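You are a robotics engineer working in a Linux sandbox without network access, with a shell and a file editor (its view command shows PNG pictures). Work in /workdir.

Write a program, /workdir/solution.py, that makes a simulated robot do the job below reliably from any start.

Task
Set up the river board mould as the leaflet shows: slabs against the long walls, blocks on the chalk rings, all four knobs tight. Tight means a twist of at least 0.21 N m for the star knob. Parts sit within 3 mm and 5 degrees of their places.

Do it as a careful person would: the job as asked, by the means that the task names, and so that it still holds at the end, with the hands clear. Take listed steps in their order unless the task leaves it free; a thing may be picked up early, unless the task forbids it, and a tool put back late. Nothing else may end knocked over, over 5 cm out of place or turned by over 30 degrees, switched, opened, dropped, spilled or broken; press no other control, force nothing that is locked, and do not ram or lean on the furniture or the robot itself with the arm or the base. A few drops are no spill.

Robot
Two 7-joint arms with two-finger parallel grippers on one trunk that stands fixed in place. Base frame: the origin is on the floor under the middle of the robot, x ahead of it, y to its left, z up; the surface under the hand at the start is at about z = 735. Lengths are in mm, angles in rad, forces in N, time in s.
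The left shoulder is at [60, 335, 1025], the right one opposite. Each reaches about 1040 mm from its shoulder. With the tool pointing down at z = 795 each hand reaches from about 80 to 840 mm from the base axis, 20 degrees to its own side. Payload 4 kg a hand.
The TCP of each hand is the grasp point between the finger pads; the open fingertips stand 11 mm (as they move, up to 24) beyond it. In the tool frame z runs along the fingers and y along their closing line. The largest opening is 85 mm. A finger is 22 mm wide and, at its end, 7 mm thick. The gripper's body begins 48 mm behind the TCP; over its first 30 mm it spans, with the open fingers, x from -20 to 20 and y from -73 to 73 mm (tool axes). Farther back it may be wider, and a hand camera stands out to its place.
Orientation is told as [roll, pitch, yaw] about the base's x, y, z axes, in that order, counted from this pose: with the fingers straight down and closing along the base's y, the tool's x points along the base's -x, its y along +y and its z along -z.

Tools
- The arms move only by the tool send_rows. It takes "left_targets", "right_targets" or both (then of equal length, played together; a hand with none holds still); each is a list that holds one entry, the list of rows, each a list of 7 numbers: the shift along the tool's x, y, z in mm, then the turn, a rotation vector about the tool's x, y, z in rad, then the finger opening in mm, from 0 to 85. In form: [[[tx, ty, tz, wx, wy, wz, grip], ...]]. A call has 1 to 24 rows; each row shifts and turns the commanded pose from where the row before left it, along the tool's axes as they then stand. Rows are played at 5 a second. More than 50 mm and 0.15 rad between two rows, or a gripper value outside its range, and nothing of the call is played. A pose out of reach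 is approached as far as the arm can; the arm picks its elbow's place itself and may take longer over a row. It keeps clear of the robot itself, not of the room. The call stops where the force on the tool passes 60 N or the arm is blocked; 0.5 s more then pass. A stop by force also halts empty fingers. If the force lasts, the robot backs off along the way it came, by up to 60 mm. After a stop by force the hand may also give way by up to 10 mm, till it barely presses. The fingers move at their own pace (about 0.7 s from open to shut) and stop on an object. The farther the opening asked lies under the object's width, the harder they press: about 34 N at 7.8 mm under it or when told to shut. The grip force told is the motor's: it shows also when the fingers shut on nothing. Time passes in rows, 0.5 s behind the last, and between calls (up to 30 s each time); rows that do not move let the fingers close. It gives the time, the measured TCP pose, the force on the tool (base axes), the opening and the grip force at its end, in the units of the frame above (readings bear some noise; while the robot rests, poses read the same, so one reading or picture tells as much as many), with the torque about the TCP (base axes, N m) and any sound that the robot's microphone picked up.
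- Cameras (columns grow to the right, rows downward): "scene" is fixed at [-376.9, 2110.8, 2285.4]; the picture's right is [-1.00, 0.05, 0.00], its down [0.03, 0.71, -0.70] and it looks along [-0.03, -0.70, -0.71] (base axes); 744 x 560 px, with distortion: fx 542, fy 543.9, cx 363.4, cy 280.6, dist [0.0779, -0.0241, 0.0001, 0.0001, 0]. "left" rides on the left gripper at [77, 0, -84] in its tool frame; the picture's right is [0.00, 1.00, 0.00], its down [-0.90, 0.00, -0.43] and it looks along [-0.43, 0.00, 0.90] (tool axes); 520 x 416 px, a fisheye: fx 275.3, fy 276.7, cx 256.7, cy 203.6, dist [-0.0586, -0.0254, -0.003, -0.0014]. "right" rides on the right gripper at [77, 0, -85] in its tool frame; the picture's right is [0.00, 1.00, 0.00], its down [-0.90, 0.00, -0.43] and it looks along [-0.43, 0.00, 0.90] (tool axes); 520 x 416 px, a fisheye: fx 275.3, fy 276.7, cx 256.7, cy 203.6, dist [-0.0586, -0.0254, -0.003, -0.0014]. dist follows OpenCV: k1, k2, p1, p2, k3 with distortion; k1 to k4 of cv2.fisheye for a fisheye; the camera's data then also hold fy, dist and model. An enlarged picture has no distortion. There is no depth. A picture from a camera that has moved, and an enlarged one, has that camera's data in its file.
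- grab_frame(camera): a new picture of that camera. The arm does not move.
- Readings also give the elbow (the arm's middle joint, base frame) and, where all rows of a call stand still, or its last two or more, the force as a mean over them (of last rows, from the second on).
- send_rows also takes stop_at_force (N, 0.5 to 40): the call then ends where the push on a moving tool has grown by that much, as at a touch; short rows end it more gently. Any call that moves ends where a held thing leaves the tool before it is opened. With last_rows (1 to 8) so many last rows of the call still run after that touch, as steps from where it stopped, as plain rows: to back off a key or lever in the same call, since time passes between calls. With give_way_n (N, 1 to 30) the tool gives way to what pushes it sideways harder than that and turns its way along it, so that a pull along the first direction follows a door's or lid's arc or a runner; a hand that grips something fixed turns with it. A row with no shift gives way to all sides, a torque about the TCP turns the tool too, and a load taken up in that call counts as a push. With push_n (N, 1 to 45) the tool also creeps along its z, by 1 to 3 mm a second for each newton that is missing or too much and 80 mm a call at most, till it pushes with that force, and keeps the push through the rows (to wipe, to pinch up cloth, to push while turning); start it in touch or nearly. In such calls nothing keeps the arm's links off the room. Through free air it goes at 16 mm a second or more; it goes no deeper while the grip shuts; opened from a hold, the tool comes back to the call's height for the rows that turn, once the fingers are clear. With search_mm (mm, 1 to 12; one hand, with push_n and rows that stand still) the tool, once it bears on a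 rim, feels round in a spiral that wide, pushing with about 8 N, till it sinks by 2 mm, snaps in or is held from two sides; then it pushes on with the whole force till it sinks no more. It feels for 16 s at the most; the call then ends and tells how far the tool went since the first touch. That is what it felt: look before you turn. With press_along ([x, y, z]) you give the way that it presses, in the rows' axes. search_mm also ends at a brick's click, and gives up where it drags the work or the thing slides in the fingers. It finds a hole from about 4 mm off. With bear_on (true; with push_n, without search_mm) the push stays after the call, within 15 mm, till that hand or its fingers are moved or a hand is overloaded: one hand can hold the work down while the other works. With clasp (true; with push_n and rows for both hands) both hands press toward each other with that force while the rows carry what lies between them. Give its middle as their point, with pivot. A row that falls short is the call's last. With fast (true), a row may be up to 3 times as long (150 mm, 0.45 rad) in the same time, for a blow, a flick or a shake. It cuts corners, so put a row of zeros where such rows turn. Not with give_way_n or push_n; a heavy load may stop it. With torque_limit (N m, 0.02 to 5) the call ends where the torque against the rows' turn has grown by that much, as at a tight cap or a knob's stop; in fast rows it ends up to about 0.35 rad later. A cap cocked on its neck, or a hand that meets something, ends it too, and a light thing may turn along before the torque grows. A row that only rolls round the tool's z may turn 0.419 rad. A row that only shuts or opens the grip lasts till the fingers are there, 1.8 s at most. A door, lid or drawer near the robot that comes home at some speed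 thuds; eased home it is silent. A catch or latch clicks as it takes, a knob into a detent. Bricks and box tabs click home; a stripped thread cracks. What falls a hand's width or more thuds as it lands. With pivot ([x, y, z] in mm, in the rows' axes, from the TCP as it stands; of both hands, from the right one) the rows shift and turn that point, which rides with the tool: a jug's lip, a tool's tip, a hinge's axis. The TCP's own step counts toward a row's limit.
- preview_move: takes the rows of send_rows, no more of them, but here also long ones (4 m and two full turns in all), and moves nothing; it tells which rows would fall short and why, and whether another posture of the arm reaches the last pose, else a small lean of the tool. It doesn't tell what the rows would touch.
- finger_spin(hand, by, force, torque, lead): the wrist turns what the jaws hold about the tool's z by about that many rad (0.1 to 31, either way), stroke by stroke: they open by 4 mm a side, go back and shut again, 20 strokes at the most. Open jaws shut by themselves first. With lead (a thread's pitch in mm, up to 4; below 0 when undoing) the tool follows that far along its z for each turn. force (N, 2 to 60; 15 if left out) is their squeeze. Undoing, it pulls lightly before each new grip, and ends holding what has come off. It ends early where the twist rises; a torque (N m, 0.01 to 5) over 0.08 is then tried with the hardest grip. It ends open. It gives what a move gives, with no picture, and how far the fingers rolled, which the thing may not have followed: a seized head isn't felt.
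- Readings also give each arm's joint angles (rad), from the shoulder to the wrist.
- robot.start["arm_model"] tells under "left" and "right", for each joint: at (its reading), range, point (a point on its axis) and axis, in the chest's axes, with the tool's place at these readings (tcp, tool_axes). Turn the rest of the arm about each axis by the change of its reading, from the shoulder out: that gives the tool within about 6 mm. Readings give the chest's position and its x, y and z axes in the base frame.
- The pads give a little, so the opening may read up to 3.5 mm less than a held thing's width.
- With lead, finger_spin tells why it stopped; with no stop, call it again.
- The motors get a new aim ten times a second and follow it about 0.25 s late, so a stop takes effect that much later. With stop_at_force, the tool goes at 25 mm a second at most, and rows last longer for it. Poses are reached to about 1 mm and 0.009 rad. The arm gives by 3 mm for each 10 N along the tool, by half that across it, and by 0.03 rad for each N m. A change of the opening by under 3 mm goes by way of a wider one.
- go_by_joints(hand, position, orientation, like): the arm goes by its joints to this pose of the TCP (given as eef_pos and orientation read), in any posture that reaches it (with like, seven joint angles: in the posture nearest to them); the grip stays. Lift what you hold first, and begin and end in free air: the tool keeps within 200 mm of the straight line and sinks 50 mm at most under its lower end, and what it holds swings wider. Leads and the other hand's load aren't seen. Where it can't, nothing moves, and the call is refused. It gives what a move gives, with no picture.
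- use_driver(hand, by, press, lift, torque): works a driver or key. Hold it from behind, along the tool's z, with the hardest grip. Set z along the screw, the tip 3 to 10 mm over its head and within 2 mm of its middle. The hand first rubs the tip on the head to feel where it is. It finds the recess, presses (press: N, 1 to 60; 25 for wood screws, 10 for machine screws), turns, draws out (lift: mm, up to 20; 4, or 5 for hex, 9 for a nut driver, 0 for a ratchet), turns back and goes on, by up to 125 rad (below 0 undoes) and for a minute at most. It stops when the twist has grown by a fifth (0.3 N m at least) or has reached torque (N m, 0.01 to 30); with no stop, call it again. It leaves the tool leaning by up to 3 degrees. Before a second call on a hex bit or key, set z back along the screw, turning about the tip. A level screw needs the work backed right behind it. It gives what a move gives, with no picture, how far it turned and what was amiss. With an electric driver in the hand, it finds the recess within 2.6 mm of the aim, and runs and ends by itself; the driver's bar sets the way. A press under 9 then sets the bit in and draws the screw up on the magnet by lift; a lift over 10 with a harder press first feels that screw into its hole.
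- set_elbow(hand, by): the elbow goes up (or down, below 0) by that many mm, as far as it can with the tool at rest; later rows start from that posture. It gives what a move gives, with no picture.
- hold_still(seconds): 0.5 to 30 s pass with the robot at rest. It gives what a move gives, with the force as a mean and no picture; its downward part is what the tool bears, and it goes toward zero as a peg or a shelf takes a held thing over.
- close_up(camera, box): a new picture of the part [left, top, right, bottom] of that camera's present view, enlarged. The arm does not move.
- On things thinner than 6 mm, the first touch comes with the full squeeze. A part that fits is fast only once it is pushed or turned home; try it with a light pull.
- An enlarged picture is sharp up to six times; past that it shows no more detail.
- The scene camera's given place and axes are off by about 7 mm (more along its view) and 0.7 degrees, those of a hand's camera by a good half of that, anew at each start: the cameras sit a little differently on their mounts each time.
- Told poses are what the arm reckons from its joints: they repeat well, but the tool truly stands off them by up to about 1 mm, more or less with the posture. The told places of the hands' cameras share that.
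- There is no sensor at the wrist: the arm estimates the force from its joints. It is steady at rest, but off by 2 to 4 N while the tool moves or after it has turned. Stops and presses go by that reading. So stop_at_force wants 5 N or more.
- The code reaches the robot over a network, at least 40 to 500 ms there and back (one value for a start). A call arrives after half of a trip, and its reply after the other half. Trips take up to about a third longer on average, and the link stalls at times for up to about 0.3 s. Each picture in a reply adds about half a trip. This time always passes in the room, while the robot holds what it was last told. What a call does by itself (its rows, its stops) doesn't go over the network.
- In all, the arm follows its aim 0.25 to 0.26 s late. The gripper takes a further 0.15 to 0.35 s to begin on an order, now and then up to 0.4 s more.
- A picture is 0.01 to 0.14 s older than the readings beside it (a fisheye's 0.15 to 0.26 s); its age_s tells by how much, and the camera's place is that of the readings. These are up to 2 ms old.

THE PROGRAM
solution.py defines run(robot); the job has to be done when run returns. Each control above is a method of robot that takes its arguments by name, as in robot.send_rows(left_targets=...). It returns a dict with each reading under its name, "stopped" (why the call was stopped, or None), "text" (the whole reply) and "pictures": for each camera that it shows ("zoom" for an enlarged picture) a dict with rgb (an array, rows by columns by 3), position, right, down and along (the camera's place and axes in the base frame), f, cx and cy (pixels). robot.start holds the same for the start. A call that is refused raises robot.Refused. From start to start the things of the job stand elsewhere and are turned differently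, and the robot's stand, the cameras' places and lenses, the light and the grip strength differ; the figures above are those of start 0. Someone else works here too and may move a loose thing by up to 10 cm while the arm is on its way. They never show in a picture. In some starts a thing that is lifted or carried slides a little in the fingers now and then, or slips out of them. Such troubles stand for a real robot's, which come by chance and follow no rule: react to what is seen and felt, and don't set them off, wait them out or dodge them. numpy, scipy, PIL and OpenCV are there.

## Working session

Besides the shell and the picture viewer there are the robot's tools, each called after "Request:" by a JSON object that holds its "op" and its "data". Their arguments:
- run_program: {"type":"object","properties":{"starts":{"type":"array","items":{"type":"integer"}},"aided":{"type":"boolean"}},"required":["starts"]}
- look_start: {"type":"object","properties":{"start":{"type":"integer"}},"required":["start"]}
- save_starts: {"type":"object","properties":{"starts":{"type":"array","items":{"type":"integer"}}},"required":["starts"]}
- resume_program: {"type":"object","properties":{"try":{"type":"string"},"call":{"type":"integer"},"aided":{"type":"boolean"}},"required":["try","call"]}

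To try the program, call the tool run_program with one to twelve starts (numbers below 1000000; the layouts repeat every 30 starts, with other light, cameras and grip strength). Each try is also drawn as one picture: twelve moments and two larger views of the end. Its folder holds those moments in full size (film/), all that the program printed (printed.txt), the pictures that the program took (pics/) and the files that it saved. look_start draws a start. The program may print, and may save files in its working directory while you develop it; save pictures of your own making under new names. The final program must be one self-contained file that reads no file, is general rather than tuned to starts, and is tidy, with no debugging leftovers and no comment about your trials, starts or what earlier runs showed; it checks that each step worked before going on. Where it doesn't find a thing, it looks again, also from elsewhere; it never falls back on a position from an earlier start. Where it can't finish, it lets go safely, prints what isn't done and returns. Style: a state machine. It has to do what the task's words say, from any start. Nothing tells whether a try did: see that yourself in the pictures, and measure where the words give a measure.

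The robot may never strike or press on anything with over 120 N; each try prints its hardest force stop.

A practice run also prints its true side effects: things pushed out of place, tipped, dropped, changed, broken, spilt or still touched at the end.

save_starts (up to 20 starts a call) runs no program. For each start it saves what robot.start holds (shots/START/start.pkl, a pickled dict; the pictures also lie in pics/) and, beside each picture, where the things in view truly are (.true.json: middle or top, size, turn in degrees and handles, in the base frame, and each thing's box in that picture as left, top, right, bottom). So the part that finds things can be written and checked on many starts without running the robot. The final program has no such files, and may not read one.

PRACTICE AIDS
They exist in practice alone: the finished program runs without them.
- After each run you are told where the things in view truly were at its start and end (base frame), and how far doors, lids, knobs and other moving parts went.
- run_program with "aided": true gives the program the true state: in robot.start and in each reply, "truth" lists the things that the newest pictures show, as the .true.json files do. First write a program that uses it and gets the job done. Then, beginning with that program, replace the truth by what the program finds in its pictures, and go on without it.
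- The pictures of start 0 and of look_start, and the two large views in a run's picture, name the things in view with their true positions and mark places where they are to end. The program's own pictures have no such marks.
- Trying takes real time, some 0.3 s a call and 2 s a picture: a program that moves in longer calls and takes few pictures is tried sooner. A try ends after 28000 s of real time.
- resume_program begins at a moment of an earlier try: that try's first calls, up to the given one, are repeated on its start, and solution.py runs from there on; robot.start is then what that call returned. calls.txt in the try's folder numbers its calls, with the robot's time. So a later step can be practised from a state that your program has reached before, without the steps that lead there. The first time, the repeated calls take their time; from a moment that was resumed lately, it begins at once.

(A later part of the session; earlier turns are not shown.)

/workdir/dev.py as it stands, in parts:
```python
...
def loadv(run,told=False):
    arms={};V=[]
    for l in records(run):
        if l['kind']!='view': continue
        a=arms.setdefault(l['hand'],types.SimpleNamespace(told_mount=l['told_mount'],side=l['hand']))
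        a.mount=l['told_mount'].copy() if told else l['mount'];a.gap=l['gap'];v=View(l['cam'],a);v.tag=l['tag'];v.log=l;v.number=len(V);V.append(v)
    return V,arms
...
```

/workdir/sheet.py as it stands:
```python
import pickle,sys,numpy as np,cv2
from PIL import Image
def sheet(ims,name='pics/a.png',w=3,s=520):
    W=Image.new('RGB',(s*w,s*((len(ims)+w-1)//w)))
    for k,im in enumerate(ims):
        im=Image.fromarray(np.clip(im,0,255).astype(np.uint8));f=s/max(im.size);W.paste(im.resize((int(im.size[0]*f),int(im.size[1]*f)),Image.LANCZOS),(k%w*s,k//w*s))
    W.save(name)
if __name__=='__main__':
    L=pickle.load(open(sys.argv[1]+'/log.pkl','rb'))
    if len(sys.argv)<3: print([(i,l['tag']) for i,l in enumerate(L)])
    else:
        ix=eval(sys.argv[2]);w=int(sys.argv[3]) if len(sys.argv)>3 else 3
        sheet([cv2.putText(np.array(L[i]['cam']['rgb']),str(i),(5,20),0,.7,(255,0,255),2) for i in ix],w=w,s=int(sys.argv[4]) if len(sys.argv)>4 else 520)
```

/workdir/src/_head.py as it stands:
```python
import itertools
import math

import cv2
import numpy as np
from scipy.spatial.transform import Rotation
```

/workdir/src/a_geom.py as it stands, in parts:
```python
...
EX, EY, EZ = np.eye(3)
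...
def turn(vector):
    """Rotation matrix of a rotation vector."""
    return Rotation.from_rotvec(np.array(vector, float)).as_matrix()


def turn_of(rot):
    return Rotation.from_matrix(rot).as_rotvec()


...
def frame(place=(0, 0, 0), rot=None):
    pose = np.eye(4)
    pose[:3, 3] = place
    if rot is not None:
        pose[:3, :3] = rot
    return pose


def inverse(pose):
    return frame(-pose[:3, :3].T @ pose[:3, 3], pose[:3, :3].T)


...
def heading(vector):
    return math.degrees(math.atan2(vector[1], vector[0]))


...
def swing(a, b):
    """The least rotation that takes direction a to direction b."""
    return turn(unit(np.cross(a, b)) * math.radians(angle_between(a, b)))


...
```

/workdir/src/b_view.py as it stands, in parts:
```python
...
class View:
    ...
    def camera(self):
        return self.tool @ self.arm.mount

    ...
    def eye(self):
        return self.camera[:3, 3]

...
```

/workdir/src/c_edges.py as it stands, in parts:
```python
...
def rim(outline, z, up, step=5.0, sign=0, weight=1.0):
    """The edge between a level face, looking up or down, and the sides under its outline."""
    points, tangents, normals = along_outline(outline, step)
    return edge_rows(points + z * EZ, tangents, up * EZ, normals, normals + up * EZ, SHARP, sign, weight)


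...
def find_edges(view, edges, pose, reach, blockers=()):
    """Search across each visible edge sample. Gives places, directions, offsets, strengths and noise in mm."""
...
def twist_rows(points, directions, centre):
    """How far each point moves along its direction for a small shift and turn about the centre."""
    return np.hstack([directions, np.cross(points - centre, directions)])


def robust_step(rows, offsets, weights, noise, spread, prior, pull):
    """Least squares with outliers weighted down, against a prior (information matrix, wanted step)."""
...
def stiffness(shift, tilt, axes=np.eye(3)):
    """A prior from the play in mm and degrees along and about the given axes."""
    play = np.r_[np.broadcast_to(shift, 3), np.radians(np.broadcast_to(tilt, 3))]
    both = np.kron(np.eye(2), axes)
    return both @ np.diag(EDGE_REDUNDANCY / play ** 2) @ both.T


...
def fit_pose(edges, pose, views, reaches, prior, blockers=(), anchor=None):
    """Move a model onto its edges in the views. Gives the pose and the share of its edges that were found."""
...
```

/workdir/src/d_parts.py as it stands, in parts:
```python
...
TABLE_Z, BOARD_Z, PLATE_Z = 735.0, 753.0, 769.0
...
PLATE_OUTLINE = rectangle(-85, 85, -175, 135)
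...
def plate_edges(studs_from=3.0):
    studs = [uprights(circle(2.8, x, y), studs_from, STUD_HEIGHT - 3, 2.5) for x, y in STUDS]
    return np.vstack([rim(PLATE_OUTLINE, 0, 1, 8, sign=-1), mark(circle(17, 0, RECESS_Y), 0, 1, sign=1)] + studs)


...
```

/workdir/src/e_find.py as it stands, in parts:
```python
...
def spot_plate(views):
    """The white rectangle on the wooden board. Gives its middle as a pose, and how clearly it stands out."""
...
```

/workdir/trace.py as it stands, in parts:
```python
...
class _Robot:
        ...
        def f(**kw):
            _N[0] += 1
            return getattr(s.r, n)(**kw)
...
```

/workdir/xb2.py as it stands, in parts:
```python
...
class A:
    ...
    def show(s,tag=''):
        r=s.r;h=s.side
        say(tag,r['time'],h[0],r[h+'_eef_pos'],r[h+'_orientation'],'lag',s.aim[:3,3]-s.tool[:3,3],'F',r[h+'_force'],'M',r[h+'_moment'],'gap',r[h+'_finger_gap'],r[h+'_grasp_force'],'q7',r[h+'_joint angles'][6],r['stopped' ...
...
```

View /workdir/pics/a.png

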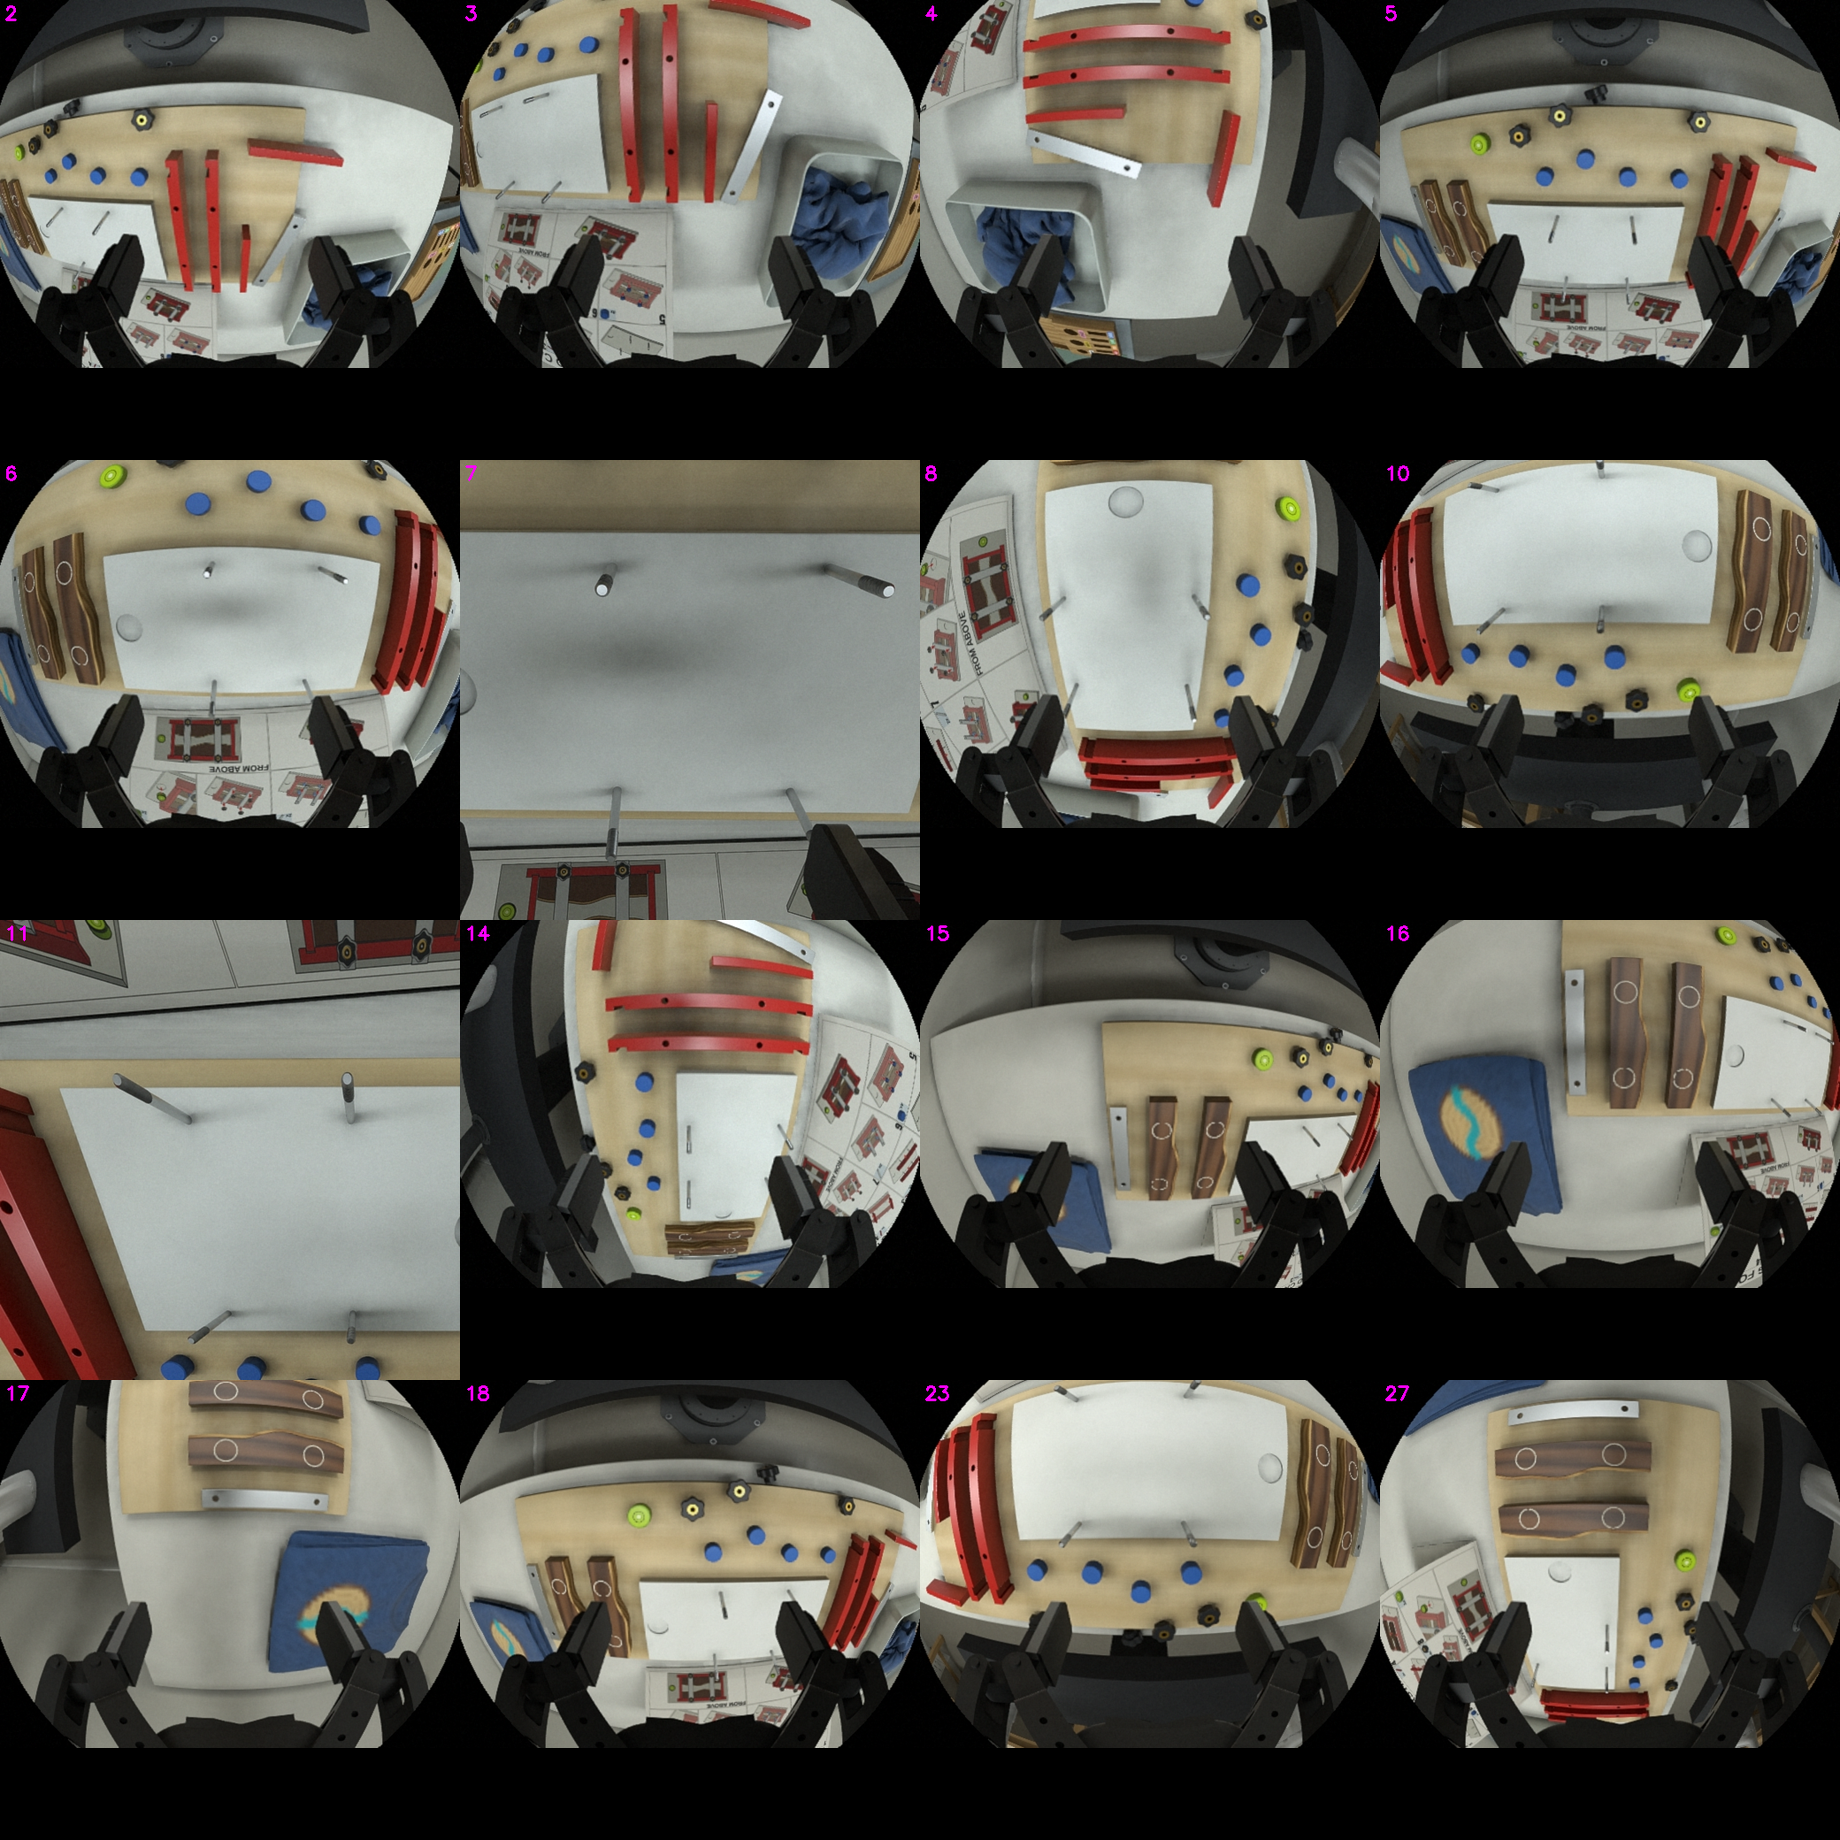

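Request:
{"op": "run_program", "data": {"starts": [0,2,4,8,9,11,13,23,25]}}

```text
start 0: the program ran to its end; ended at 89 s after 49 calls; force stops 0; side effects: none; picture: runs/010_start0/film.png
truly, at the start (base frame, mm): long mould wall middle [540.0, 125.0, 773.0], turned -180.0 degrees; short mould wall middle [439.0, 223.0, 773.0], turned 0.0 degrees; live-edge walnut slab middle [560.0, -282.0, 764.0], turned 0.0 degrees; clamp bar middle [560.0, 275.0, 758.0], turned 0.0 degrees; long mould wall middle [540.0, 175.0, 773.0], turned -180.0 degrees; short mould wall middle [589.0, 218.0, 773.0], turned 12.0 degrees; live-edge walnut slab middle [560.0, -362.0, 764.0], turned 0.0 degrees; clamp bar middle [560.0, -431.0, 758.0], turned 0.0 degrees; hold-down block middle [450.0, 50.0, 762.0], turned -90.0 degrees; hold-down block middle [446.0, 6.0, 762.0], turned 48.0 degrees; hold-down block middle [450.0, -66.0, 762.0], turned -90.0 degrees; hold-down block middle [450.0, -124.0, 762.0], turned -90.0 degrees; round spirit level middle [341.0, 135.0, 751.0], turned -90.0 degrees; star knob middle [371.0, 50.0, 763.0], turned 37.0 degrees; star knob middle [388.0, -21.0, 763.0], turned -90.0 degrees; star knob middle [408.0, -139.0, 763.0], turned 176.0 degrees
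truly, at the end (base frame, mm): long mould wall middle [540.0, 125.0, 773.0], turned -180.0 degrees; short mould wall middle [439.0, 223.0, 773.0], turned 0.0 degrees; live-edge walnut slab middle [560.0, -282.0, 764.0], turned 0.0 degrees; clamp bar middle [560.0, 275.0, 758.0], turned 0.0 degrees; long mould wall middle [540.0, 175.0, 773.0], turned -180.0 degrees; short mould wall middle [589.0, 218.0, 773.0], turned 12.0 degrees; live-edge walnut slab middle [560.0, -362.0, 764.0], turned 0.0 degrees; clamp bar middle [560.0, -431.0, 758.0], turned 0.0 degrees; hold-down block middle [450.0, 50.0, 762.0], turned -90.0 degrees; hold-down block middle [446.0, 6.0, 762.0], turned 48.0 degrees; hold-down block middle [450.0, -66.0, 762.0], turned -90.0 degrees; hold-down block middle [450.0, -124.0, 762.0], turned -90.0 degrees; round spirit level middle [341.0, 135.0, 751.0], turned -90.0 degrees; star knob middle [371.0, 50.0, 763.0], turned 37.0 degrees; star knob middle [388.0, -21.0, 763.0], turned -90.0 degrees; star knob middle [408.0, -139.0, 763.0], turned 176.0 degrees
real 10384-10551 cpu 2 calls 49 pics 28

start 2: the program ran to its end; ended at 95 s after 49 calls; force stops 0; side effects: none; picture: runs/010_start2/film.png
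truly, at the start (base frame, mm): long mould wall middle [548.0, 188.0, 773.0], turned 1.0 degrees; short mould wall middle [481.0, 311.0, 773.0], turned 101.0 degrees; live-edge walnut slab middle [610.0, -232.0, 764.0], turned 0.0 degrees; clamp bar middle [610.0, 325.0, 758.0], turned 0.0 degrees; long mould wall middle [590.0, 225.0, 773.0], turned 180.0 degrees; short mould wall middle [651.0, 273.0, 773.0], turned 0.0 degrees; live-edge walnut slab middle [610.0, -312.0, 764.0], turned 0.0 degrees; clamp bar middle [527.0, -428.0, 753.0], turned -49.0 degrees; hold-down block middle [467.0, 137.0, 762.0], turned 82.0 degrees; hold-down block middle [480.0, 71.0, 762.0], turned -6.0 degrees; hold-down block middle [500.0, -16.0, 762.0], turned -90.0 degrees; hold-down block middle [506.0, -62.0, 762.0], turned -69.0 degrees; round spirit level middle [436.0, -213.0, 760.0], turned 143.0 degrees; star knob middle [384.0, 150.0, 749.0], turned -91.0 degrees; star knob middle [415.0, 16.0, 763.0], turned -9.0 degrees; star knob middle [438.0, -37.0, 763.0], turned -90.0 degrees
truly, at the end (base frame, mm): long mould wall middle [548.0, 188.0, 773.0], turned 1.0 degrees; short mould wall middle [481.0, 311.0, 773.0], turned 101.0 degrees; live-edge walnut slab middle [610.0, -232.0, 764.0], turned 0.0 degrees; clamp bar middle [610.0, 325.0, 758.0], turned 0.0 degrees; long mould wall middle [590.0, 225.0, 773.0], turned 180.0 degrees; short mould wall middle [651.0, 273.0, 773.0], turned 0.0 degrees; live-edge walnut slab middle [610.0, -312.0, 764.0], turned 0.0 degrees; clamp bar middle [527.0, -428.0, 753.0], turned -49.0 degrees; hold-down block middle [467.0, 137.0, 762.0], turned 82.0 degrees; hold-down block middle [480.0, 71.0, 762.0], turned -6.0 degrees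; hold-down block middle [500.0, -16.0, 762.0], turned -90.0 degrees; hold-down block middle [506.0, -62.0, 762.0], turned -69.0 degrees; round spirit level middle [436.0, -213.0, 760.0], turned 143.0 degrees; star knob middle [384.0, 150.0, 749.0], turned -91.0 degrees; star knob middle [415.0, 16.0, 763.0], turned -9.0 degrees; star knob middle [438.0, -37.0, 763.0], turned -90.0 degrees
real 10458-10606 cpu 2 calls 49 pics 28

start 4: the program ran to its end; ended at 60 s after 49 calls; force stops 0; side effects: none; picture: runs/010_start4/film.png
truly, at the start (base frame, mm): long mould wall middle [540.0, 275.0, 773.0], turned -180.0 degrees; short mould wall middle [439.0, 373.0, 773.0], turned 0.0 degrees; live-edge walnut slab middle [560.0, -132.0, 764.0], turned 0.0 degrees; clamp bar middle [504.0, 508.0, 750.0], turned 57.0 degrees; long mould wall middle [506.0, 315.0, 773.0], turned -175.0 degrees; short mould wall middle [584.0, 382.0, 773.0], turned -6.0 degrees; live-edge walnut slab middle [560.0, -212.0, 764.0], turned 0.0 degrees; clamp bar middle [560.0, -281.0, 758.0], turned 0.0 degrees; hold-down block middle [465.0, 213.0, 762.0], turned -144.0 degrees; hold-down block middle [450.0, 142.0, 762.0], turned -90.0 degrees; hold-down block middle [434.0, 70.0, 762.0], turned -137.0 degrees; hold-down block middle [450.0, 26.0, 762.0], turned -90.0 degrees; round spirit level middle [377.0, -54.0, 760.0], turned 108.0 degrees; star knob middle [371.0, 252.0, 763.0], turned -176.0 degrees; star knob middle [378.0, 146.0, 763.0], turned 120.0 degrees; star knob middle [378.0, 81.0, 763.0], turned 48.0 degrees
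truly, at the end (base frame, mm): long mould wall middle [540.0, 275.0, 773.0], turned -180.0 degrees; short mould wall middle [439.0, 373.0, 773.0], turned 0.0 degrees; live-edge walnut slab middle [560.0, -132.0, 764.0], turned 0.0 degrees; clamp bar middle [504.0, 508.0, 750.0], turned 57.0 degrees; long mould wall middle [506.0, 315.0, 773.0], turned -175.0 degrees; short mould wall middle [584.0, 382.0, 773.0], turned -6.0 degrees; live-edge walnut slab middle [560.0, -212.0, 764.0], turned 0.0 degrees; clamp bar middle [560.0, -281.0, 758.0], turned 0.0 degrees; hold-down block middle [465.0, 213.0, 762.0], turned -144.0 degrees; hold-down block middle [450.0, 142.0, 762.0], turned -90.0 degrees; hold-down block middle [434.0, 70.0, 762.0], turned -137.0 degrees; hold-down block middle [450.0, 26.0, 762.0], turned -90.0 degrees; round spirit level middle [377.0, -54.0, 760.0], turned 108.0 degrees; star knob middle [371.0, 252.0, 763.0], turned -176.0 degrees; star knob middle [378.0, 146.0, 763.0], turned 120.0 degrees; star knob middle [378.0, 81.0, 763.0], turned 48.0 degrees
real 10386-10496 cpu 2 calls 49 pics 28

start 8: the program ran to its end; ended at 88 s after 50 calls; force stops 0; side effects: none; picture: runs/010_start8/film.png
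truly, at the start (base frame, mm): long mould wall middle [640.0, 125.0, 773.0], turned -180.0 degrees; short mould wall middle [539.0, 223.0, 773.0], turned 0.0 degrees; live-edge walnut slab middle [660.0, -282.0, 764.0], turned 0.0 degrees; clamp bar middle [537.0, 325.0, 740.0], turned -177.0 degrees; long mould wall middle [640.0, 175.0, 773.0], turned -180.0 degrees; short mould wall middle [801.0, 214.0, 755.0], turned -84.0 degrees; live-edge walnut slab middle [660.0, -362.0, 764.0], turned 0.0 degrees; clamp bar middle [660.0, -431.0, 758.0], turned 0.0 degrees; hold-down block middle [533.0, 77.0, 762.0], turned -68.0 degrees; hold-down block middle [550.0, -8.0, 762.0], turned -90.0 degrees; hold-down block middle [550.0, -66.0, 762.0], turned -90.0 degrees; hold-down block middle [546.0, -163.0, 762.0], turned 14.0 degrees; round spirit level middle [529.0, -320.0, 760.0], turned -8.0 degrees; star knob middle [461.0, 73.0, 763.0], turned 30.0 degrees; star knob middle [488.0, -21.0, 763.0], turned -90.0 degrees; star knob middle [507.0, -98.0, 763.0], turned -72.0 degrees
truly, at the end (base frame, mm): long mould wall middle [640.0, 125.0, 773.0], turned -180.0 degrees; short mould wall middle [539.0, 223.0, 773.0], turned 0.0 degrees; live-edge walnut slab middle [660.0, -282.0, 764.0], turned 0.0 degrees; clamp bar middle [537.0, 325.0, 740.0], turned -177.0 degrees; long mould wall middle [640.0, 175.0, 773.0], turned -180.0 degrees; short mould wall middle [801.0, 214.0, 755.0], turned -84.0 degrees; live-edge walnut slab middle [660.0, -362.0, 764.0], turned 0.0 degrees; clamp bar middle [660.0, -431.0, 758.0], turned 0.0 degrees; hold-down block middle [533.0, 77.0, 762.0], turned -68.0 degrees; hold-down block middle [550.0, -8.0, 762.0], turned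 -90.0 degrees; hold-down block middle [550.0, -66.0, 762.0], turned -90.0 degrees; hold-down block middle [546.0, -163.0, 762.0], turned 14.0 degrees; round spirit level middle [529.0, -320.0, 760.0], turned -8.0 degrees; star knob middle [461.0, 73.0, 763.0], turned 30.0 degrees; star knob middle [488.0, -21.0, 763.0], turned -90.0 degrees; star knob middle [507.0, -98.0, 763.0], turned -72.0 degrees
real 10490-10627 cpu 2 calls 50 pics 28

start 9: the program ran to its end; ended at 92 s after 49 calls; force stops 0; side effects: none; picture: runs/010_start9/film.png
truly, at the start (base frame, mm): long mould wall middle [540.0, 225.0, 773.0], turned -180.0 degrees; short mould wall middle [439.0, 323.0, 773.0], turned 0.0 degrees; live-edge walnut slab middle [560.0, -182.0, 764.0], turned 0.0 degrees; clamp bar middle [450.0, 421.0, 740.0], turned 2.0 degrees; long mould wall middle [540.0, 275.0, 773.0], turned -180.0 degrees; short mould wall middle [601.0, 323.0, 773.0], turned 0.0 degrees; live-edge walnut slab middle [560.0, -262.0, 764.0], turned 0.0 degrees; clamp bar middle [421.0, -288.0, 758.0], turned 96.0 degrees; hold-down block middle [450.0, 150.0, 762.0], turned -90.0 degrees; hold-down block middle [461.0, 94.0, 762.0], turned 151.0 degrees; hold-down block middle [450.0, 34.0, 762.0], turned -90.0 degrees; hold-down block middle [450.0, -24.0, 762.0], turned -90.0 degrees; round spirit level middle [520.0, -368.0, 751.0], turned 5.0 degrees; star knob middle [388.0, 145.0, 763.0], turned -90.0 degrees; star knob middle [403.0, 63.0, 763.0], turned 140.0 degrees; star knob middle [379.0, -79.0, 763.0], turned 157.0 degrees
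truly, at the end (base frame, mm): long mould wall middle [540.0, 225.0, 773.0], turned -180.0 degrees; short mould wall middle [439.0, 323.0, 773.0], turned 0.0 degrees; live-edge walnut slab middle [560.0, -182.0, 764.0], turned 0.0 degrees; clamp bar middle [450.0, 421.0, 740.0], turned 2.0 degrees; long mould wall middle [540.0, 275.0, 773.0], turned -180.0 degrees; short mould wall middle [601.0, 323.0, 773.0], turned 0.0 degrees; live-edge walnut slab middle [560.0, -262.0, 764.0], turned 0.0 degrees; clamp bar middle [421.0, -288.0, 758.0], turned 96.0 degrees; hold-down block middle [450.0, 150.0, 762.0], turned -90.0 degrees; hold-down block middle [461.0, 94.0, 762.0], turned 151.0 degrees; hold-down block middle [450.0, 34.0, 762.0], turned -90.0 degrees; hold-down block middle [450.0, -24.0, 762.0], turned -90.0 degrees; round spirit level middle [520.0, -368.0, 751.0], turned 5.0 degrees; star knob middle [388.0, 145.0, 763.0], turned -90.0 degrees; star knob middle [403.0, 63.0, 763.0], turned 140.0 degrees; star knob middle [379.0, -79.0, 763.0], turned 157.0 degrees
real 10381-10553 cpu 2 calls 49 pics 28

start 11: the program ran to its end; ended at 90 s after 49 calls; force stops 0; side effects: none; picture: runs/010_start11/film.png
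truly, at the start (base frame, mm): long mould wall middle [540.0, 125.0, 773.0], turned -180.0 degrees; short mould wall middle [439.0, 223.0, 773.0], turned 0.0 degrees; live-edge walnut slab middle [560.0, -282.0, 764.0], turned 0.0 degrees; clamp bar middle [402.0, 316.0, 755.0], turned 138.0 degrees; long mould wall middle [564.0, 183.0, 773.0], turned 178.0 degrees; short mould wall middle [601.0, 223.0, 773.0], turned 0.0 degrees; live-edge walnut slab middle [560.0, -362.0, 764.0], turned 0.0 degrees; clamp bar middle [501.0, -491.0, 752.0], turned -128.0 degrees; hold-down block middle [439.0, 47.0, 762.0], turned -178.0 degrees; hold-down block middle [450.0, -8.0, 762.0], turned -90.0 degrees; hold-down block middle [448.0, -48.0, 762.0], turned -9.0 degrees; hold-down block middle [459.0, -115.0, 762.0], turned -83.0 degrees; round spirit level middle [402.0, -290.0, 760.0], turned 58.0 degrees; star knob middle [388.0, 45.0, 763.0], turned -90.0 degrees; star knob middle [336.0, -38.0, 748.0], turned -32.0 degrees; star knob middle [359.0, -180.0, 763.0], turned -160.0 degrees
truly, at the end (base frame, mm): long mould wall middle [540.0, 125.0, 773.0], turned -180.0 degrees; short mould wall middle [439.0, 223.0, 773.0], turned 0.0 degrees; live-edge walnut slab middle [560.0, -282.0, 764.0], turned 0.0 degrees; clamp bar middle [402.0, 316.0, 755.0], turned 138.0 degrees; long mould wall middle [564.0, 183.0, 773.0], turned 178.0 degrees; short mould wall middle [601.0, 223.0, 773.0], turned 0.0 degrees; live-edge walnut slab middle [560.0, -362.0, 764.0], turned 0.0 degrees; clamp bar middle [501.0, -491.0, 752.0], turned -128.0 degrees; hold-down block middle [439.0, 47.0, 762.0], turned -178.0 degrees; hold-down block middle [450.0, -8.0, 762.0],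 turned -90.0 degrees; hold-down block middle [448.0, -48.0, 762.0], turned -9.0 degrees; hold-down block middle [459.0, -115.0, 762.0], turned -83.0 degrees; round spirit level middle [402.0, -290.0, 760.0], turned 58.0 degrees; star knob middle [388.0, 45.0, 763.0], turned -90.0 degrees; star knob middle [336.0, -38.0, 748.0], turned -32.0 degrees; star knob middle [359.0, -180.0, 763.0], turned -160.0 degrees
real 10433-10593 cpu 2 calls 49 pics 28

start 13: the program ran to its end; ended at 89 s after 49 calls; force stops 0; side effects: none; picture: runs/010_start13/film.png
truly, at the start (base frame, mm): long mould wall middle [490.0, 225.0, 773.0], turned -180.0 degrees; short mould wall middle [389.0, 323.0, 773.0], turned 0.0 degrees; live-edge walnut slab middle [510.0, -182.0, 764.0], turned 0.0 degrees; clamp bar middle [420.0, 440.0, 751.0], turned -138.0 degrees; long mould wall middle [490.0, 275.0, 773.0], turned -180.0 degrees; short mould wall middle [551.0, 323.0, 773.0], turned 0.0 degrees; live-edge walnut slab middle [510.0, -262.0, 764.0], turned 0.0 degrees; clamp bar middle [510.0, -331.0, 758.0], turned 0.0 degrees; hold-down block middle [400.0, 150.0, 762.0], turned -90.0 degrees; hold-down block middle [391.0, 86.0, 762.0], turned 9.0 degrees; hold-down block middle [400.0, 34.0, 762.0], turned -90.0 degrees; hold-down block middle [396.0, -93.0, 762.0], turned 41.0 degrees; round spirit level middle [293.0, 36.0, 751.0], turned 18.0 degrees; star knob middle [317.0, 190.0, 763.0], turned -7.0 degrees; star knob middle [345.0, 120.0, 763.0], turned -172.0 degrees; star knob middle [356.0, 4.0, 763.0], turned -172.0 degrees
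truly, at the end (base frame, mm): long mould wall middle [490.0, 225.0, 773.0], turned -180.0 degrees; short mould wall middle [389.0, 323.0, 773.0], turned 0.0 degrees; live-edge walnut slab middle [510.0, -182.0, 764.0], turned 0.0 degrees; clamp bar middle [420.0, 440.0, 751.0], turned -138.0 degrees; long mould wall middle [490.0, 275.0, 773.0], turned -180.0 degrees; short mould wall middle [551.0, 323.0, 773.0], turned 0.0 degrees; live-edge walnut slab middle [510.0, -262.0, 764.0], turned 0.0 degrees; clamp bar middle [510.0, -331.0, 758.0], turned 0.0 degrees; hold-down block middle [400.0, 150.0, 762.0], turned -90.0 degrees; hold-down block middle [391.0, 86.0, 762.0], turned 9.0 degrees; hold-down block middle [400.0, 34.0, 762.0], turned -90.0 degrees; hold-down block middle [396.0, -93.0, 762.0], turned 41.0 degrees; round spirit level middle [293.0, 36.0, 751.0], turned 18.0 degrees; star knob middle [317.0, 190.0, 763.0], turned -7.0 degrees; star knob middle [345.0, 120.0, 763.0], turned -172.0 degrees; star knob middle [356.0, 4.0, 763.0], turned -172.0 degrees
real 10420-10582 cpu 2 calls 49 pics 28

start 23: the program ran to its end; ended at 64 s after 48 calls; force stops 0; side effects: none; picture: runs/010_start23/film.png
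truly, at the start (base frame, mm): long mould wall middle [540.0, 125.0, 773.0], turned -180.0 degrees; short mould wall middle [439.0, 223.0, 773.0], turned 0.0 degrees; live-edge walnut slab middle [560.0, -282.0, 764.0], turned 0.0 degrees; clamp bar middle [456.0, 330.0, 753.0], turned -46.0 degrees; long mould wall middle [540.0, 175.0, 773.0], turned -180.0 degrees; short mould wall middle [700.0, 224.0, 770.0], turned -175.0 degrees; live-edge walnut slab middle [560.0, -362.0, 764.0], turned 0.0 degrees; clamp bar middle [659.0, -431.0, 758.0], turned -176.0 degrees; hold-down block middle [450.0, 50.0, 762.0], turned -90.0 degrees; hold-down block middle [450.0, -8.0, 762.0], turned -90.0 degrees; hold-down block middle [450.0, -66.0, 762.0], turned -90.0 degrees; hold-down block middle [459.0, -139.0, 762.0], turned 130.0 degrees; round spirit level middle [396.0, -258.0, 760.0], turned 23.0 degrees; star knob middle [366.0, 36.0, 763.0], turned 124.0 degrees; star knob middle [383.0, -36.0, 763.0], turned -100.0 degrees; star knob middle [383.0, -99.0, 763.0], turned -171.0 degrees
truly, at the end (base frame, mm): long mould wall middle [540.0, 125.0, 773.0], turned -180.0 degrees; short mould wall middle [439.0, 223.0, 773.0], turned 0.0 degrees; live-edge walnut slab middle [560.0, -282.0, 764.0], turned 0.0 degrees; clamp bar middle [456.0, 330.0, 753.0], turned -46.0 degrees; long mould wall middle [540.0, 175.0, 773.0], turned -180.0 degrees; short mould wall middle [700.0, 224.0, 770.0], turned -175.0 degrees; live-edge walnut slab middle [560.0, -362.0, 764.0], turned 0.0 degrees; clamp bar middle [659.0, -431.0, 758.0], turned -176.0 degrees; hold-down block middle [450.0, 50.0, 762.0], turned -90.0 degrees; hold-down block middle [450.0, -8.0, 762.0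], turned -90.0 degrees; hold-down block middle [450.0, -66.0, 762.0], turned -90.0 degrees; hold-down block middle [459.0, -139.0, 762.0], turned 130.0 degrees; round spirit level middle [396.0, -258.0, 760.0], turned 23.0 degrees; star knob middle [366.0, 36.0, 763.0], turned 124.0 degrees; star knob middle [383.0, -36.0, 763.0], turned -100.0 degrees; star knob middle [383.0, -99.0, 763.0], turned -171.0 degrees
real 10389-10504 cpu 2 calls 48 pics 28

start 25: the program ran to its end; ended at 91 s after 49 calls; force stops 0; side effects: none; picture: runs/010_start25/film.png
truly, at the start (base frame, mm): long mould wall middle [392.0, 141.0, 773.0], turned -1.0 degrees; short mould wall middle [339.0, 223.0, 773.0], turned 0.0 degrees; live-edge walnut slab middle [460.0, -282.0, 764.0], turned 0.0 degrees; clamp bar middle [326.0, 315.0, 754.0], turned -153.0 degrees; long mould wall middle [440.0, 175.0, 773.0], turned -180.0 degrees; short mould wall middle [501.0, 223.0, 773.0], turned 0.0 degrees; live-edge walnut slab middle [460.0, -362.0, 764.0], turned 0.0 degrees; clamp bar middle [460.0, -431.0, 758.0], turned 0.0 degrees; hold-down block middle [316.0, 51.0, 762.0], turned 51.0 degrees; hold-down block middle [367.0, 0.0, 762.0], turned 112.0 degrees; hold-down block middle [337.0, -69.0, 762.0], turned 94.0 degrees; hold-down block middle [350.0, -124.0, 762.0], turned -90.0 degrees; round spirit level middle [321.0, -314.0, 760.0], turned -36.0 degrees; star knob middle [260.0, 90.0, 763.0], turned -28.0 degrees; star knob middle [236.0, 4.0, 749.0], turned 90.0 degrees; star knob middle [288.0, -87.0, 763.0], turned -90.0 degrees
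truly, at the end (base frame, mm): long mould wall middle [392.0, 141.0, 773.0], turned -1.0 degrees; short mould wall middle [339.0, 223.0, 773.0], turned 0.0 degrees; live-edge walnut slab middle [460.0, -282.0, 764.0], turned 0.0 degrees; clamp bar middle [326.0, 315.0, 754.0], turned -153.0 degrees; long mould wall middle [440.0, 175.0, 773.0], turned -180.0 degrees; short mould wall middle [501.0, 223.0, 773.0], turned 0.0 degrees; live-edge walnut slab middle [460.0, -362.0, 764.0], turned 0.0 degrees; clamp bar middle [460.0, -431.0, 758.0], turned 0.0 degrees; hold-down block middle [316.0, 51.0, 762.0], turned 51.0 degrees; hold-down block middle [367.0, 0.0, 762.0], turned 112.0 degrees; hold-down block middle [337.0, -69.0, 762.0], turned 94.0 degrees; hold-down block middle [350.0, -124.0, 762.0], turned -90.0 degrees; round spirit level middle [321.0, -314.0, 760.0], turned -36.0 degrees; star knob middle [260.0, 90.0, 763.0], turned -28.0 degrees; star knob middle [236.0, 4.0, 749.0], turned 90.0 degrees; star knob middle [288.0, -87.0, 763.0], turned -90.0 degrees
real 10425-10587 cpu 2 calls 49 pics 28
```

```bash
cd /workdir && cat >> src/c_edges.py <<'E'
def fit_mount(arm, edges, pose, views, reaches):
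    """Fit the camera's place on the hand together with the pose of a level model that all the views show."""
    prior = block_diag(stiffness(5.0, 0.5), stiffness([20, 20, 0.05], [0.02, 0.02, 5]))
    for reach in reaches:
        terms, found = [], []
        for view in views:
            points, across, *rest = find_edges(view, edges, pose, reach)
            on_hand = -twist_rows(points, across, view.eye) @ np.kron(np.eye(2), view.camera[:3, :3])
            terms.append(np.hstack([on_hand, twist_rows(points, across, pose[:3, 3])]))
            found.append(rest)
        offsets, strength, noise, rows = (np.concatenate(part) for part in zip(*found))
        back = inverse(arm.mount) @ arm.told_mount
        pull = np.r_[back[:3, 3], turn_of(back[:3, :3]), 0, 0, PLATE_Z - pose[2, 3], turn_of(swing(pose[:3, 2], EZ))]
        step = robust_step(np.vstack(terms), offsets, strength * rows[:, 17], np.hypot(noise, 0.25), reach, prior, pull)
        arm.mount = arm.mount @ frame(step[:3], turn(step[3:6]))
        pose = frame(pose[:3, 3] + step[6:9], turn(step[9:]) @ pose[:3, :3])
    return pose


E
sed -i 's/^from scipy.spatial.transform import Rotation/from scipy.linalg import block_diag\nfrom scipy.spatial.transform import Rotation/' src/_head.py
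cat > t2.py <<'E'
from dev import *
RUNS=['009_start1','009_start19','009_start27']+['010_start%d'%s for s in (0,2,4,8,9,11,13,23,25)]
def calib(run,verbose=False):
    V,arms=loadv(run,True);p0,q=spot_plate(V[:2]);out={}
    for h,a in arms.items():
        S=[v for v in V if v.arm is a and v.tool[2,3]<950]
        p=p0@frame([0,20,0]);rimE=rim(PLATE_OUTLINE,0,1,8,sign=-1)
        p=fit_mount(a,rimE,p,S,[12,10,8,6,4,3,2]);m1=a.mount
        p1=p;p=fit_mount(a,plate_edges(),p,S,[2,1.5,1.5,1,1,1]);out[h]=p
        d=inverse(a.told_mount)@a.mount
        if verbose:
            print(run,h[0],'mount',d[:3,3],np.degrees(turn_of(d[:3,:3])),'chg',(inverse(m1)@a.mount)[:3,3],'plate',p[:3,3],round(heading(p[:3,0]),2),end=' | ')
            for v in S:
                pp,q=fit_pose(plate_edges(),p,[v],[1.5,1,1],stiffness([3,3,.01],[.01,.01,1]));print('%.1f,%.1f(%.2f)'%(*(pp-p)[:2,3],q),end=' ')
            print()
    return V,arms,out
if __name__=='__main__':
    for r in RUNS: calib(r,True)
E
time python t2.py
```

```text
009_start1 l mount [ 1.17 -5.38  5.81] [ 0.01 -0.46 -0.15] chg [-0.03  0.08  0.01] plate [528.88  -4.85 769.  ] -0.05 | -0.0,-0.1(0.90) 0.1,0.1(0.95) 0.1,-0.2(0.91) -0.1,0.0(0.96) 0.3,0.1(0.89) 0.0,0.0(0.92) -0.2,-0.0(0.92) 0.0,-0.0(0.95) 
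009_start1 r mount [-4.22  1.3   4.64] [ 0.31  0.11 -0.21] chg [-0.17 -0.27 -0.12] plate [530.23  -4.48 769.  ] 0.09 | -0.2,-0.1(0.89) 0.0,0.2(0.96) -0.1,0.0(0.93) 0.1,-0.1(0.95) 0.1,0.1(0.91) -0.1,-0.0(0.94) 0.2,-0.3(0.90) 0.0,-0.0(0.94) 
009_start19 l mount [ 1.8  -0.07  0.76] [-0.02 -0.04 -0.09] chg [ 0.05 -0.11  0.03] plate [530.21  -3.91 769.  ] -0.27 | -0.0,-0.4(0.88) 0.1,-0.2(0.96) 0.2,-0.1(0.93) -0.1,0.1(0.96) 0.1,-0.0(0.91) -0.1,-0.1(0.94) -0.1,0.2(0.92) 0.1,0.1(0.93) 
009_start19 r mount [ 1.93  0.89 -1.79] [ 0.12 -0.02 -0.1 ] chg [-0.41 -0.36 -0.11] plate [530.17  -4.86 769.  ] -0.14 | -0.2,-0.0(0.90) -0.1,0.1(0.96) -0.2,0.0(0.94) 0.0,-0.2(0.95) 0.2,0.1(0.92) 0.0,-0.1(0.95) 0.2,0.0(0.94) 0.0,0.2(0.96) 
009_start27 l mount [ 2.27  2.13 -0.4 ] [ 0.19 -0.08  0.28] chg [-0.21  0.03 -0.05] plate [480.44 -54.74 769.  ] -0.27 | -0.3,0.1(0.90) 0.1,0.2(0.95) 0.2,-0.2(0.93) 0.0,-0.1(0.97) 0.0,0.0(0.90) -0.0,-0.0(0.92) -0.1,-0.0(0.92) 0.0,-0.1(0.94) 
009_start27 r mount [-3.37  1.84 -3.96] [ 0.46 -0.23 -0.22] chg [ 0.58 -0.41 -0.19] plate [479.68 -55.01 769.  ] -0.0 | -0.3,-0.0(0.92) -0.2,0.1(0.95) -0.1,-0.0(0.93) 0.2,-0.1(0.95) 0.1,0.1(0.92) -0.1,-0.0(0.95) 0.3,-0.1(0.88) 0.0,0.1(0.91) 
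010_start0 l mount [-0.01  2.06  6.03] [-0.17 -0.03 -0.01] chg [-0.02  0.16  0.05] plate [579.93 -55.59 769.  ] -0.11 | -0.1,-0.3(0.92) -0.0,0.1(0.94) 0.2,-0.0(0.94) -0.0,0.0(0.96) 0.2,0.1(0.91) -0.1,-0.1(0.95) -0.1,0.1(0.94) 0.1,-0.0(0.95) 
010_start0 r mount [ 1.62  1.4  -4.12] [ 0.01  0.   -0.28] chg [-0.43  0.33  0.03] plate [580.32 -55.07 769.  ] -0.11 | 0.1,-0.3(0.87) 0.4,0.1(0.94) -0.2,0.2(0.91) 0.0,0.0(0.91) 0.0,0.1(0.88) -0.0,-0.0(0.92) 0.2,-0.5(0.90) -0.1,-0.1(0.96) 
010_start2 l mount [-1.35 -3.53  5.09] [ 0.16  0.12 -0.22] chg [ 0.08 -0.17 -0.05] plate [630.79  -4.45 769.  ] 0.02 | -0.1,-0.3(0.87) 0.1,-0.1(0.95) 0.1,-0.3(0.90) -0.1,0.1(0.95) 0.2,0.0(0.87) 0.0,0.0(0.93) -0.1,-0.0(0.91) 0.1,0.1(0.93) 
010_start2 r mount [-3.78  2.59 -3.14] [ 0.27  0.12 -0.03] chg [-0.65 -0.49 -0.04] plate [629.89  -5.27 769.  ] 0.17 | -0.1,-0.1(0.91) -0.1,0.1(0.96) -0.2,0.0(0.93) 0.1,-0.1(0.94) 0.0,0.1(0.87) -0.0,-0.0(0.94) 0.2,-0.1(0.89) 0.0,0.1(0.90) 
010_start4 l mount [-2.74  2.98 -2.41] [0.22 0.13 0.11] chg [-0.2   0.91  0.05] plate [580.32  94.82 769.  ] 0.05 | -0.1,-0.1(0.92) 0.1,0.0(0.96) -0.4,-0.2(0.91) -0.0,-0.2(0.96) 0.2,-0.0(0.91) 0.2,0.2(0.96) -0.1,-0.0(0.91) 0.0,0.1(0.96) 0.0,-0.3(0.90) Traceback (most recent call last):
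  File "/workdir/t2.py", line 18, in <module>
    for r in RUNS: calib(r,True)
                   ~~~~~^^^^^^^^
  File "/workdir/t2.py", line 8, in calib
    p=fit_mount(a,rimE,p,S,[12,10,8,6,4,3,2]);m1=a.mount
  File "solution", line 332, in fit_mount
ValueError: not enough values to unpack (expected 4, got 0)

real	0m9.096s
user	0m8.364s
sys	0m0.277s
```

```bash
cd /workdir && grep -v " view" runs/010_start4/out.txt | cut -c1-420 | sed -n 12,30p; grep -c "reach\|blocked" runs/010*/out.txt runs/009*/out.txt
```

```text
 #19 21.1 run<run<<module> l [552.4, 61.8, 930.6] [-0.002, 0.0, 0.211] F [0.2, -1.8, -0.3] M [0.26, -0.04, -0.06] gap 85.1 0.2 q7 -3.058  left hand out of reach, approached as far as the arm can: row 1 (row 1: joint 6, 7 at its end (1 is at the shoulder); short by 1.0 mm and 0.07 rad)
 #22 22.1 run<run<<module> l [551.6, 62.9, 930.3] [-0.011, 0.002, 0.225] F [0.3, -2.0, -0.1] M [0.28, -0.02, -0.06] gap 85.1 0.1 q7 -3.063  left hand out of reach, approached as far as the arm can: row 1 (row 1: joint 6, 7 at its end (1 is at the shoulder); short by 2.0 mm and 0.07 rad)
 #24 25.4 park<run<run l [319.3, 469.9, 1061.4] [0.003, -0.002, 0.346] F [0.0, -1.8, -0.5] M [0.31, -0.18, 0.0] gap 85.1 0.1 q7 -2.121  
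 #25 28.3 run<run<<module> r [384.7, -230.2, 989.6] [-0.001, 0.0, -0.001] F [2.0, -0.1, -1.3] M [-0.16, 0.35, -0.03] gap 85.1 0.2 q7 2.436  
 #27 30.8 run<run<<module> r [574.5, -231.1, 990.0] [-0.001, -0.002, -0.003] F [1.5, -0.2, -2.1] M [-0.01, 0.2, 0.12] gap 85.1 0.0 q7 2.498  
 #29 34.6 run<run<<module> r [504.0, -290.5, 990.1] [0.002, -0.004, -1.572] F [-3.2, -6.0, 1.6] M [0.98, -0.34, 0.11] gap 85.1 0.1 q7 1.234  
 #31 37.8 run<run<<module> r [397.4, -29.1, 990.5] [0.003, 0.0, -0.158] F [-0.9, 0.1, -2.3] M [0.03, -0.21, 0.09] gap 85.1 0.2 q7 1.478  right hand out of reach, approached as far as the arm can: row 11 (row 11: joint 1 at its end (1 is at the shoulder); short by 17.0 mm and 0.087 rad)
 #33 38.7 run<run<<module> r [401.6, -28.3, 989.3] [0.003, 0.002, -0.159] F [-0.6, -0.3, -0.3] M [0.05, -0.05, 0.02] gap 85.1 0.3 q7 1.527  right hand out of reach, approached as far as the arm can: row 1 (row 1: joint 1 at its end (1 is at the shoulder); short by 15.0 mm and 0.017 rad)
 #36 39.8 run<run<<module> r [407.2, -26.8, 988.4] [0.016, -0.005, -0.193] F [0.6, -1.8, -1.7] M [0.27, 0.17, -0.04] gap 85.1 0.0 q7 1.552  right hand out of reach, approached as far as the arm can: row 1 (row 1: joint 1 at its end (1 is at the shoulder); short by 5.0 mm and 0.035 rad)
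 #39 41.1 run<run<<module> r [410.5, -25.5, 987.7] [0.026, -0.004, -0.272] F [-0.4, -1.7, 0.0] M [0.18, -0.1, 0.21] gap 85.1 0.0 q7 1.457  right hand out of reach, approached as far as the arm can: row 2 (row 2: joint 1 at its end (1 is at the shoulder); short by 7.0 mm and 0.14 rad)
 #42 42.4 run<run<<module> r [414.7, -23.7, 986.9] [0.026, -0.003, -0.353] F [0.7, -2.5, 1.0] M [0.3, 0.23, 0.11] gap 85.1 0.0 q7 1.321  right hand out of reach, approached as far as the arm can: row 2 (row 2: joint 1 at its end (1 is at the shoulder); short by 5.0 mm and 0.122 rad)
 #45 48.0 run<run<<module> r [482.4, -112.6, 990.1] [0.005, 0.0, 2.623] F [-3.7, -9.0, 5.7] M [1.34, -0.49, 0.15] gap 85.1 0.1 q7 -1.41  
 #46 50.8 run<run<<module> r [504.6, -140.9, 990.6] [0.0, -0.002, 1.569] F [-1.5, -5.8, 3.1] M [0.87, -0.14, 0.17] gap 85.1 0.1 q7 -2.349  
 #48 56.3 park<run<run r [362.8, -390.1, 1043.9] [0.005, 0.002, -1.409] F [-3.0, -4.0, -0.2] M [0.57, -0.34, 0.09] gap 85.1 0.1 q7 0.764  
 #49 59.6 park<run<run r [332.9, -439.6, 1059.1] [-0.001, -0.003, -0.646] F [0.1, -2.8, -1.1] M [0.43, -0.04, 0.06] gap 85.1 0.1 q7 1.587 stopped in row 8 (right hand): the arm was blocked (upper arm on something outside); the commanded pose is now the measured one the right upper arm leant on something, up to 73 N | hardest press of base, trunk or arm so far: 72 N | stops so far: 1 | stopped in row 8 (right hand): t
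runs/010_start0/out.txt:0
runs/010_start11/out.txt:0
runs/010_start13/out.txt:0
runs/010_start2/out.txt:0
runs/010_start23/out.txt:5
runs/010_start25/out.txt:0
runs/010_start4/out.txt:11
runs/010_start8/out.txt:7
runs/010_start9/out.txt:0
runs/009_start1/out.txt:0
runs/009_start19/out.txt:0
runs/009_start27/out.txt:0
```

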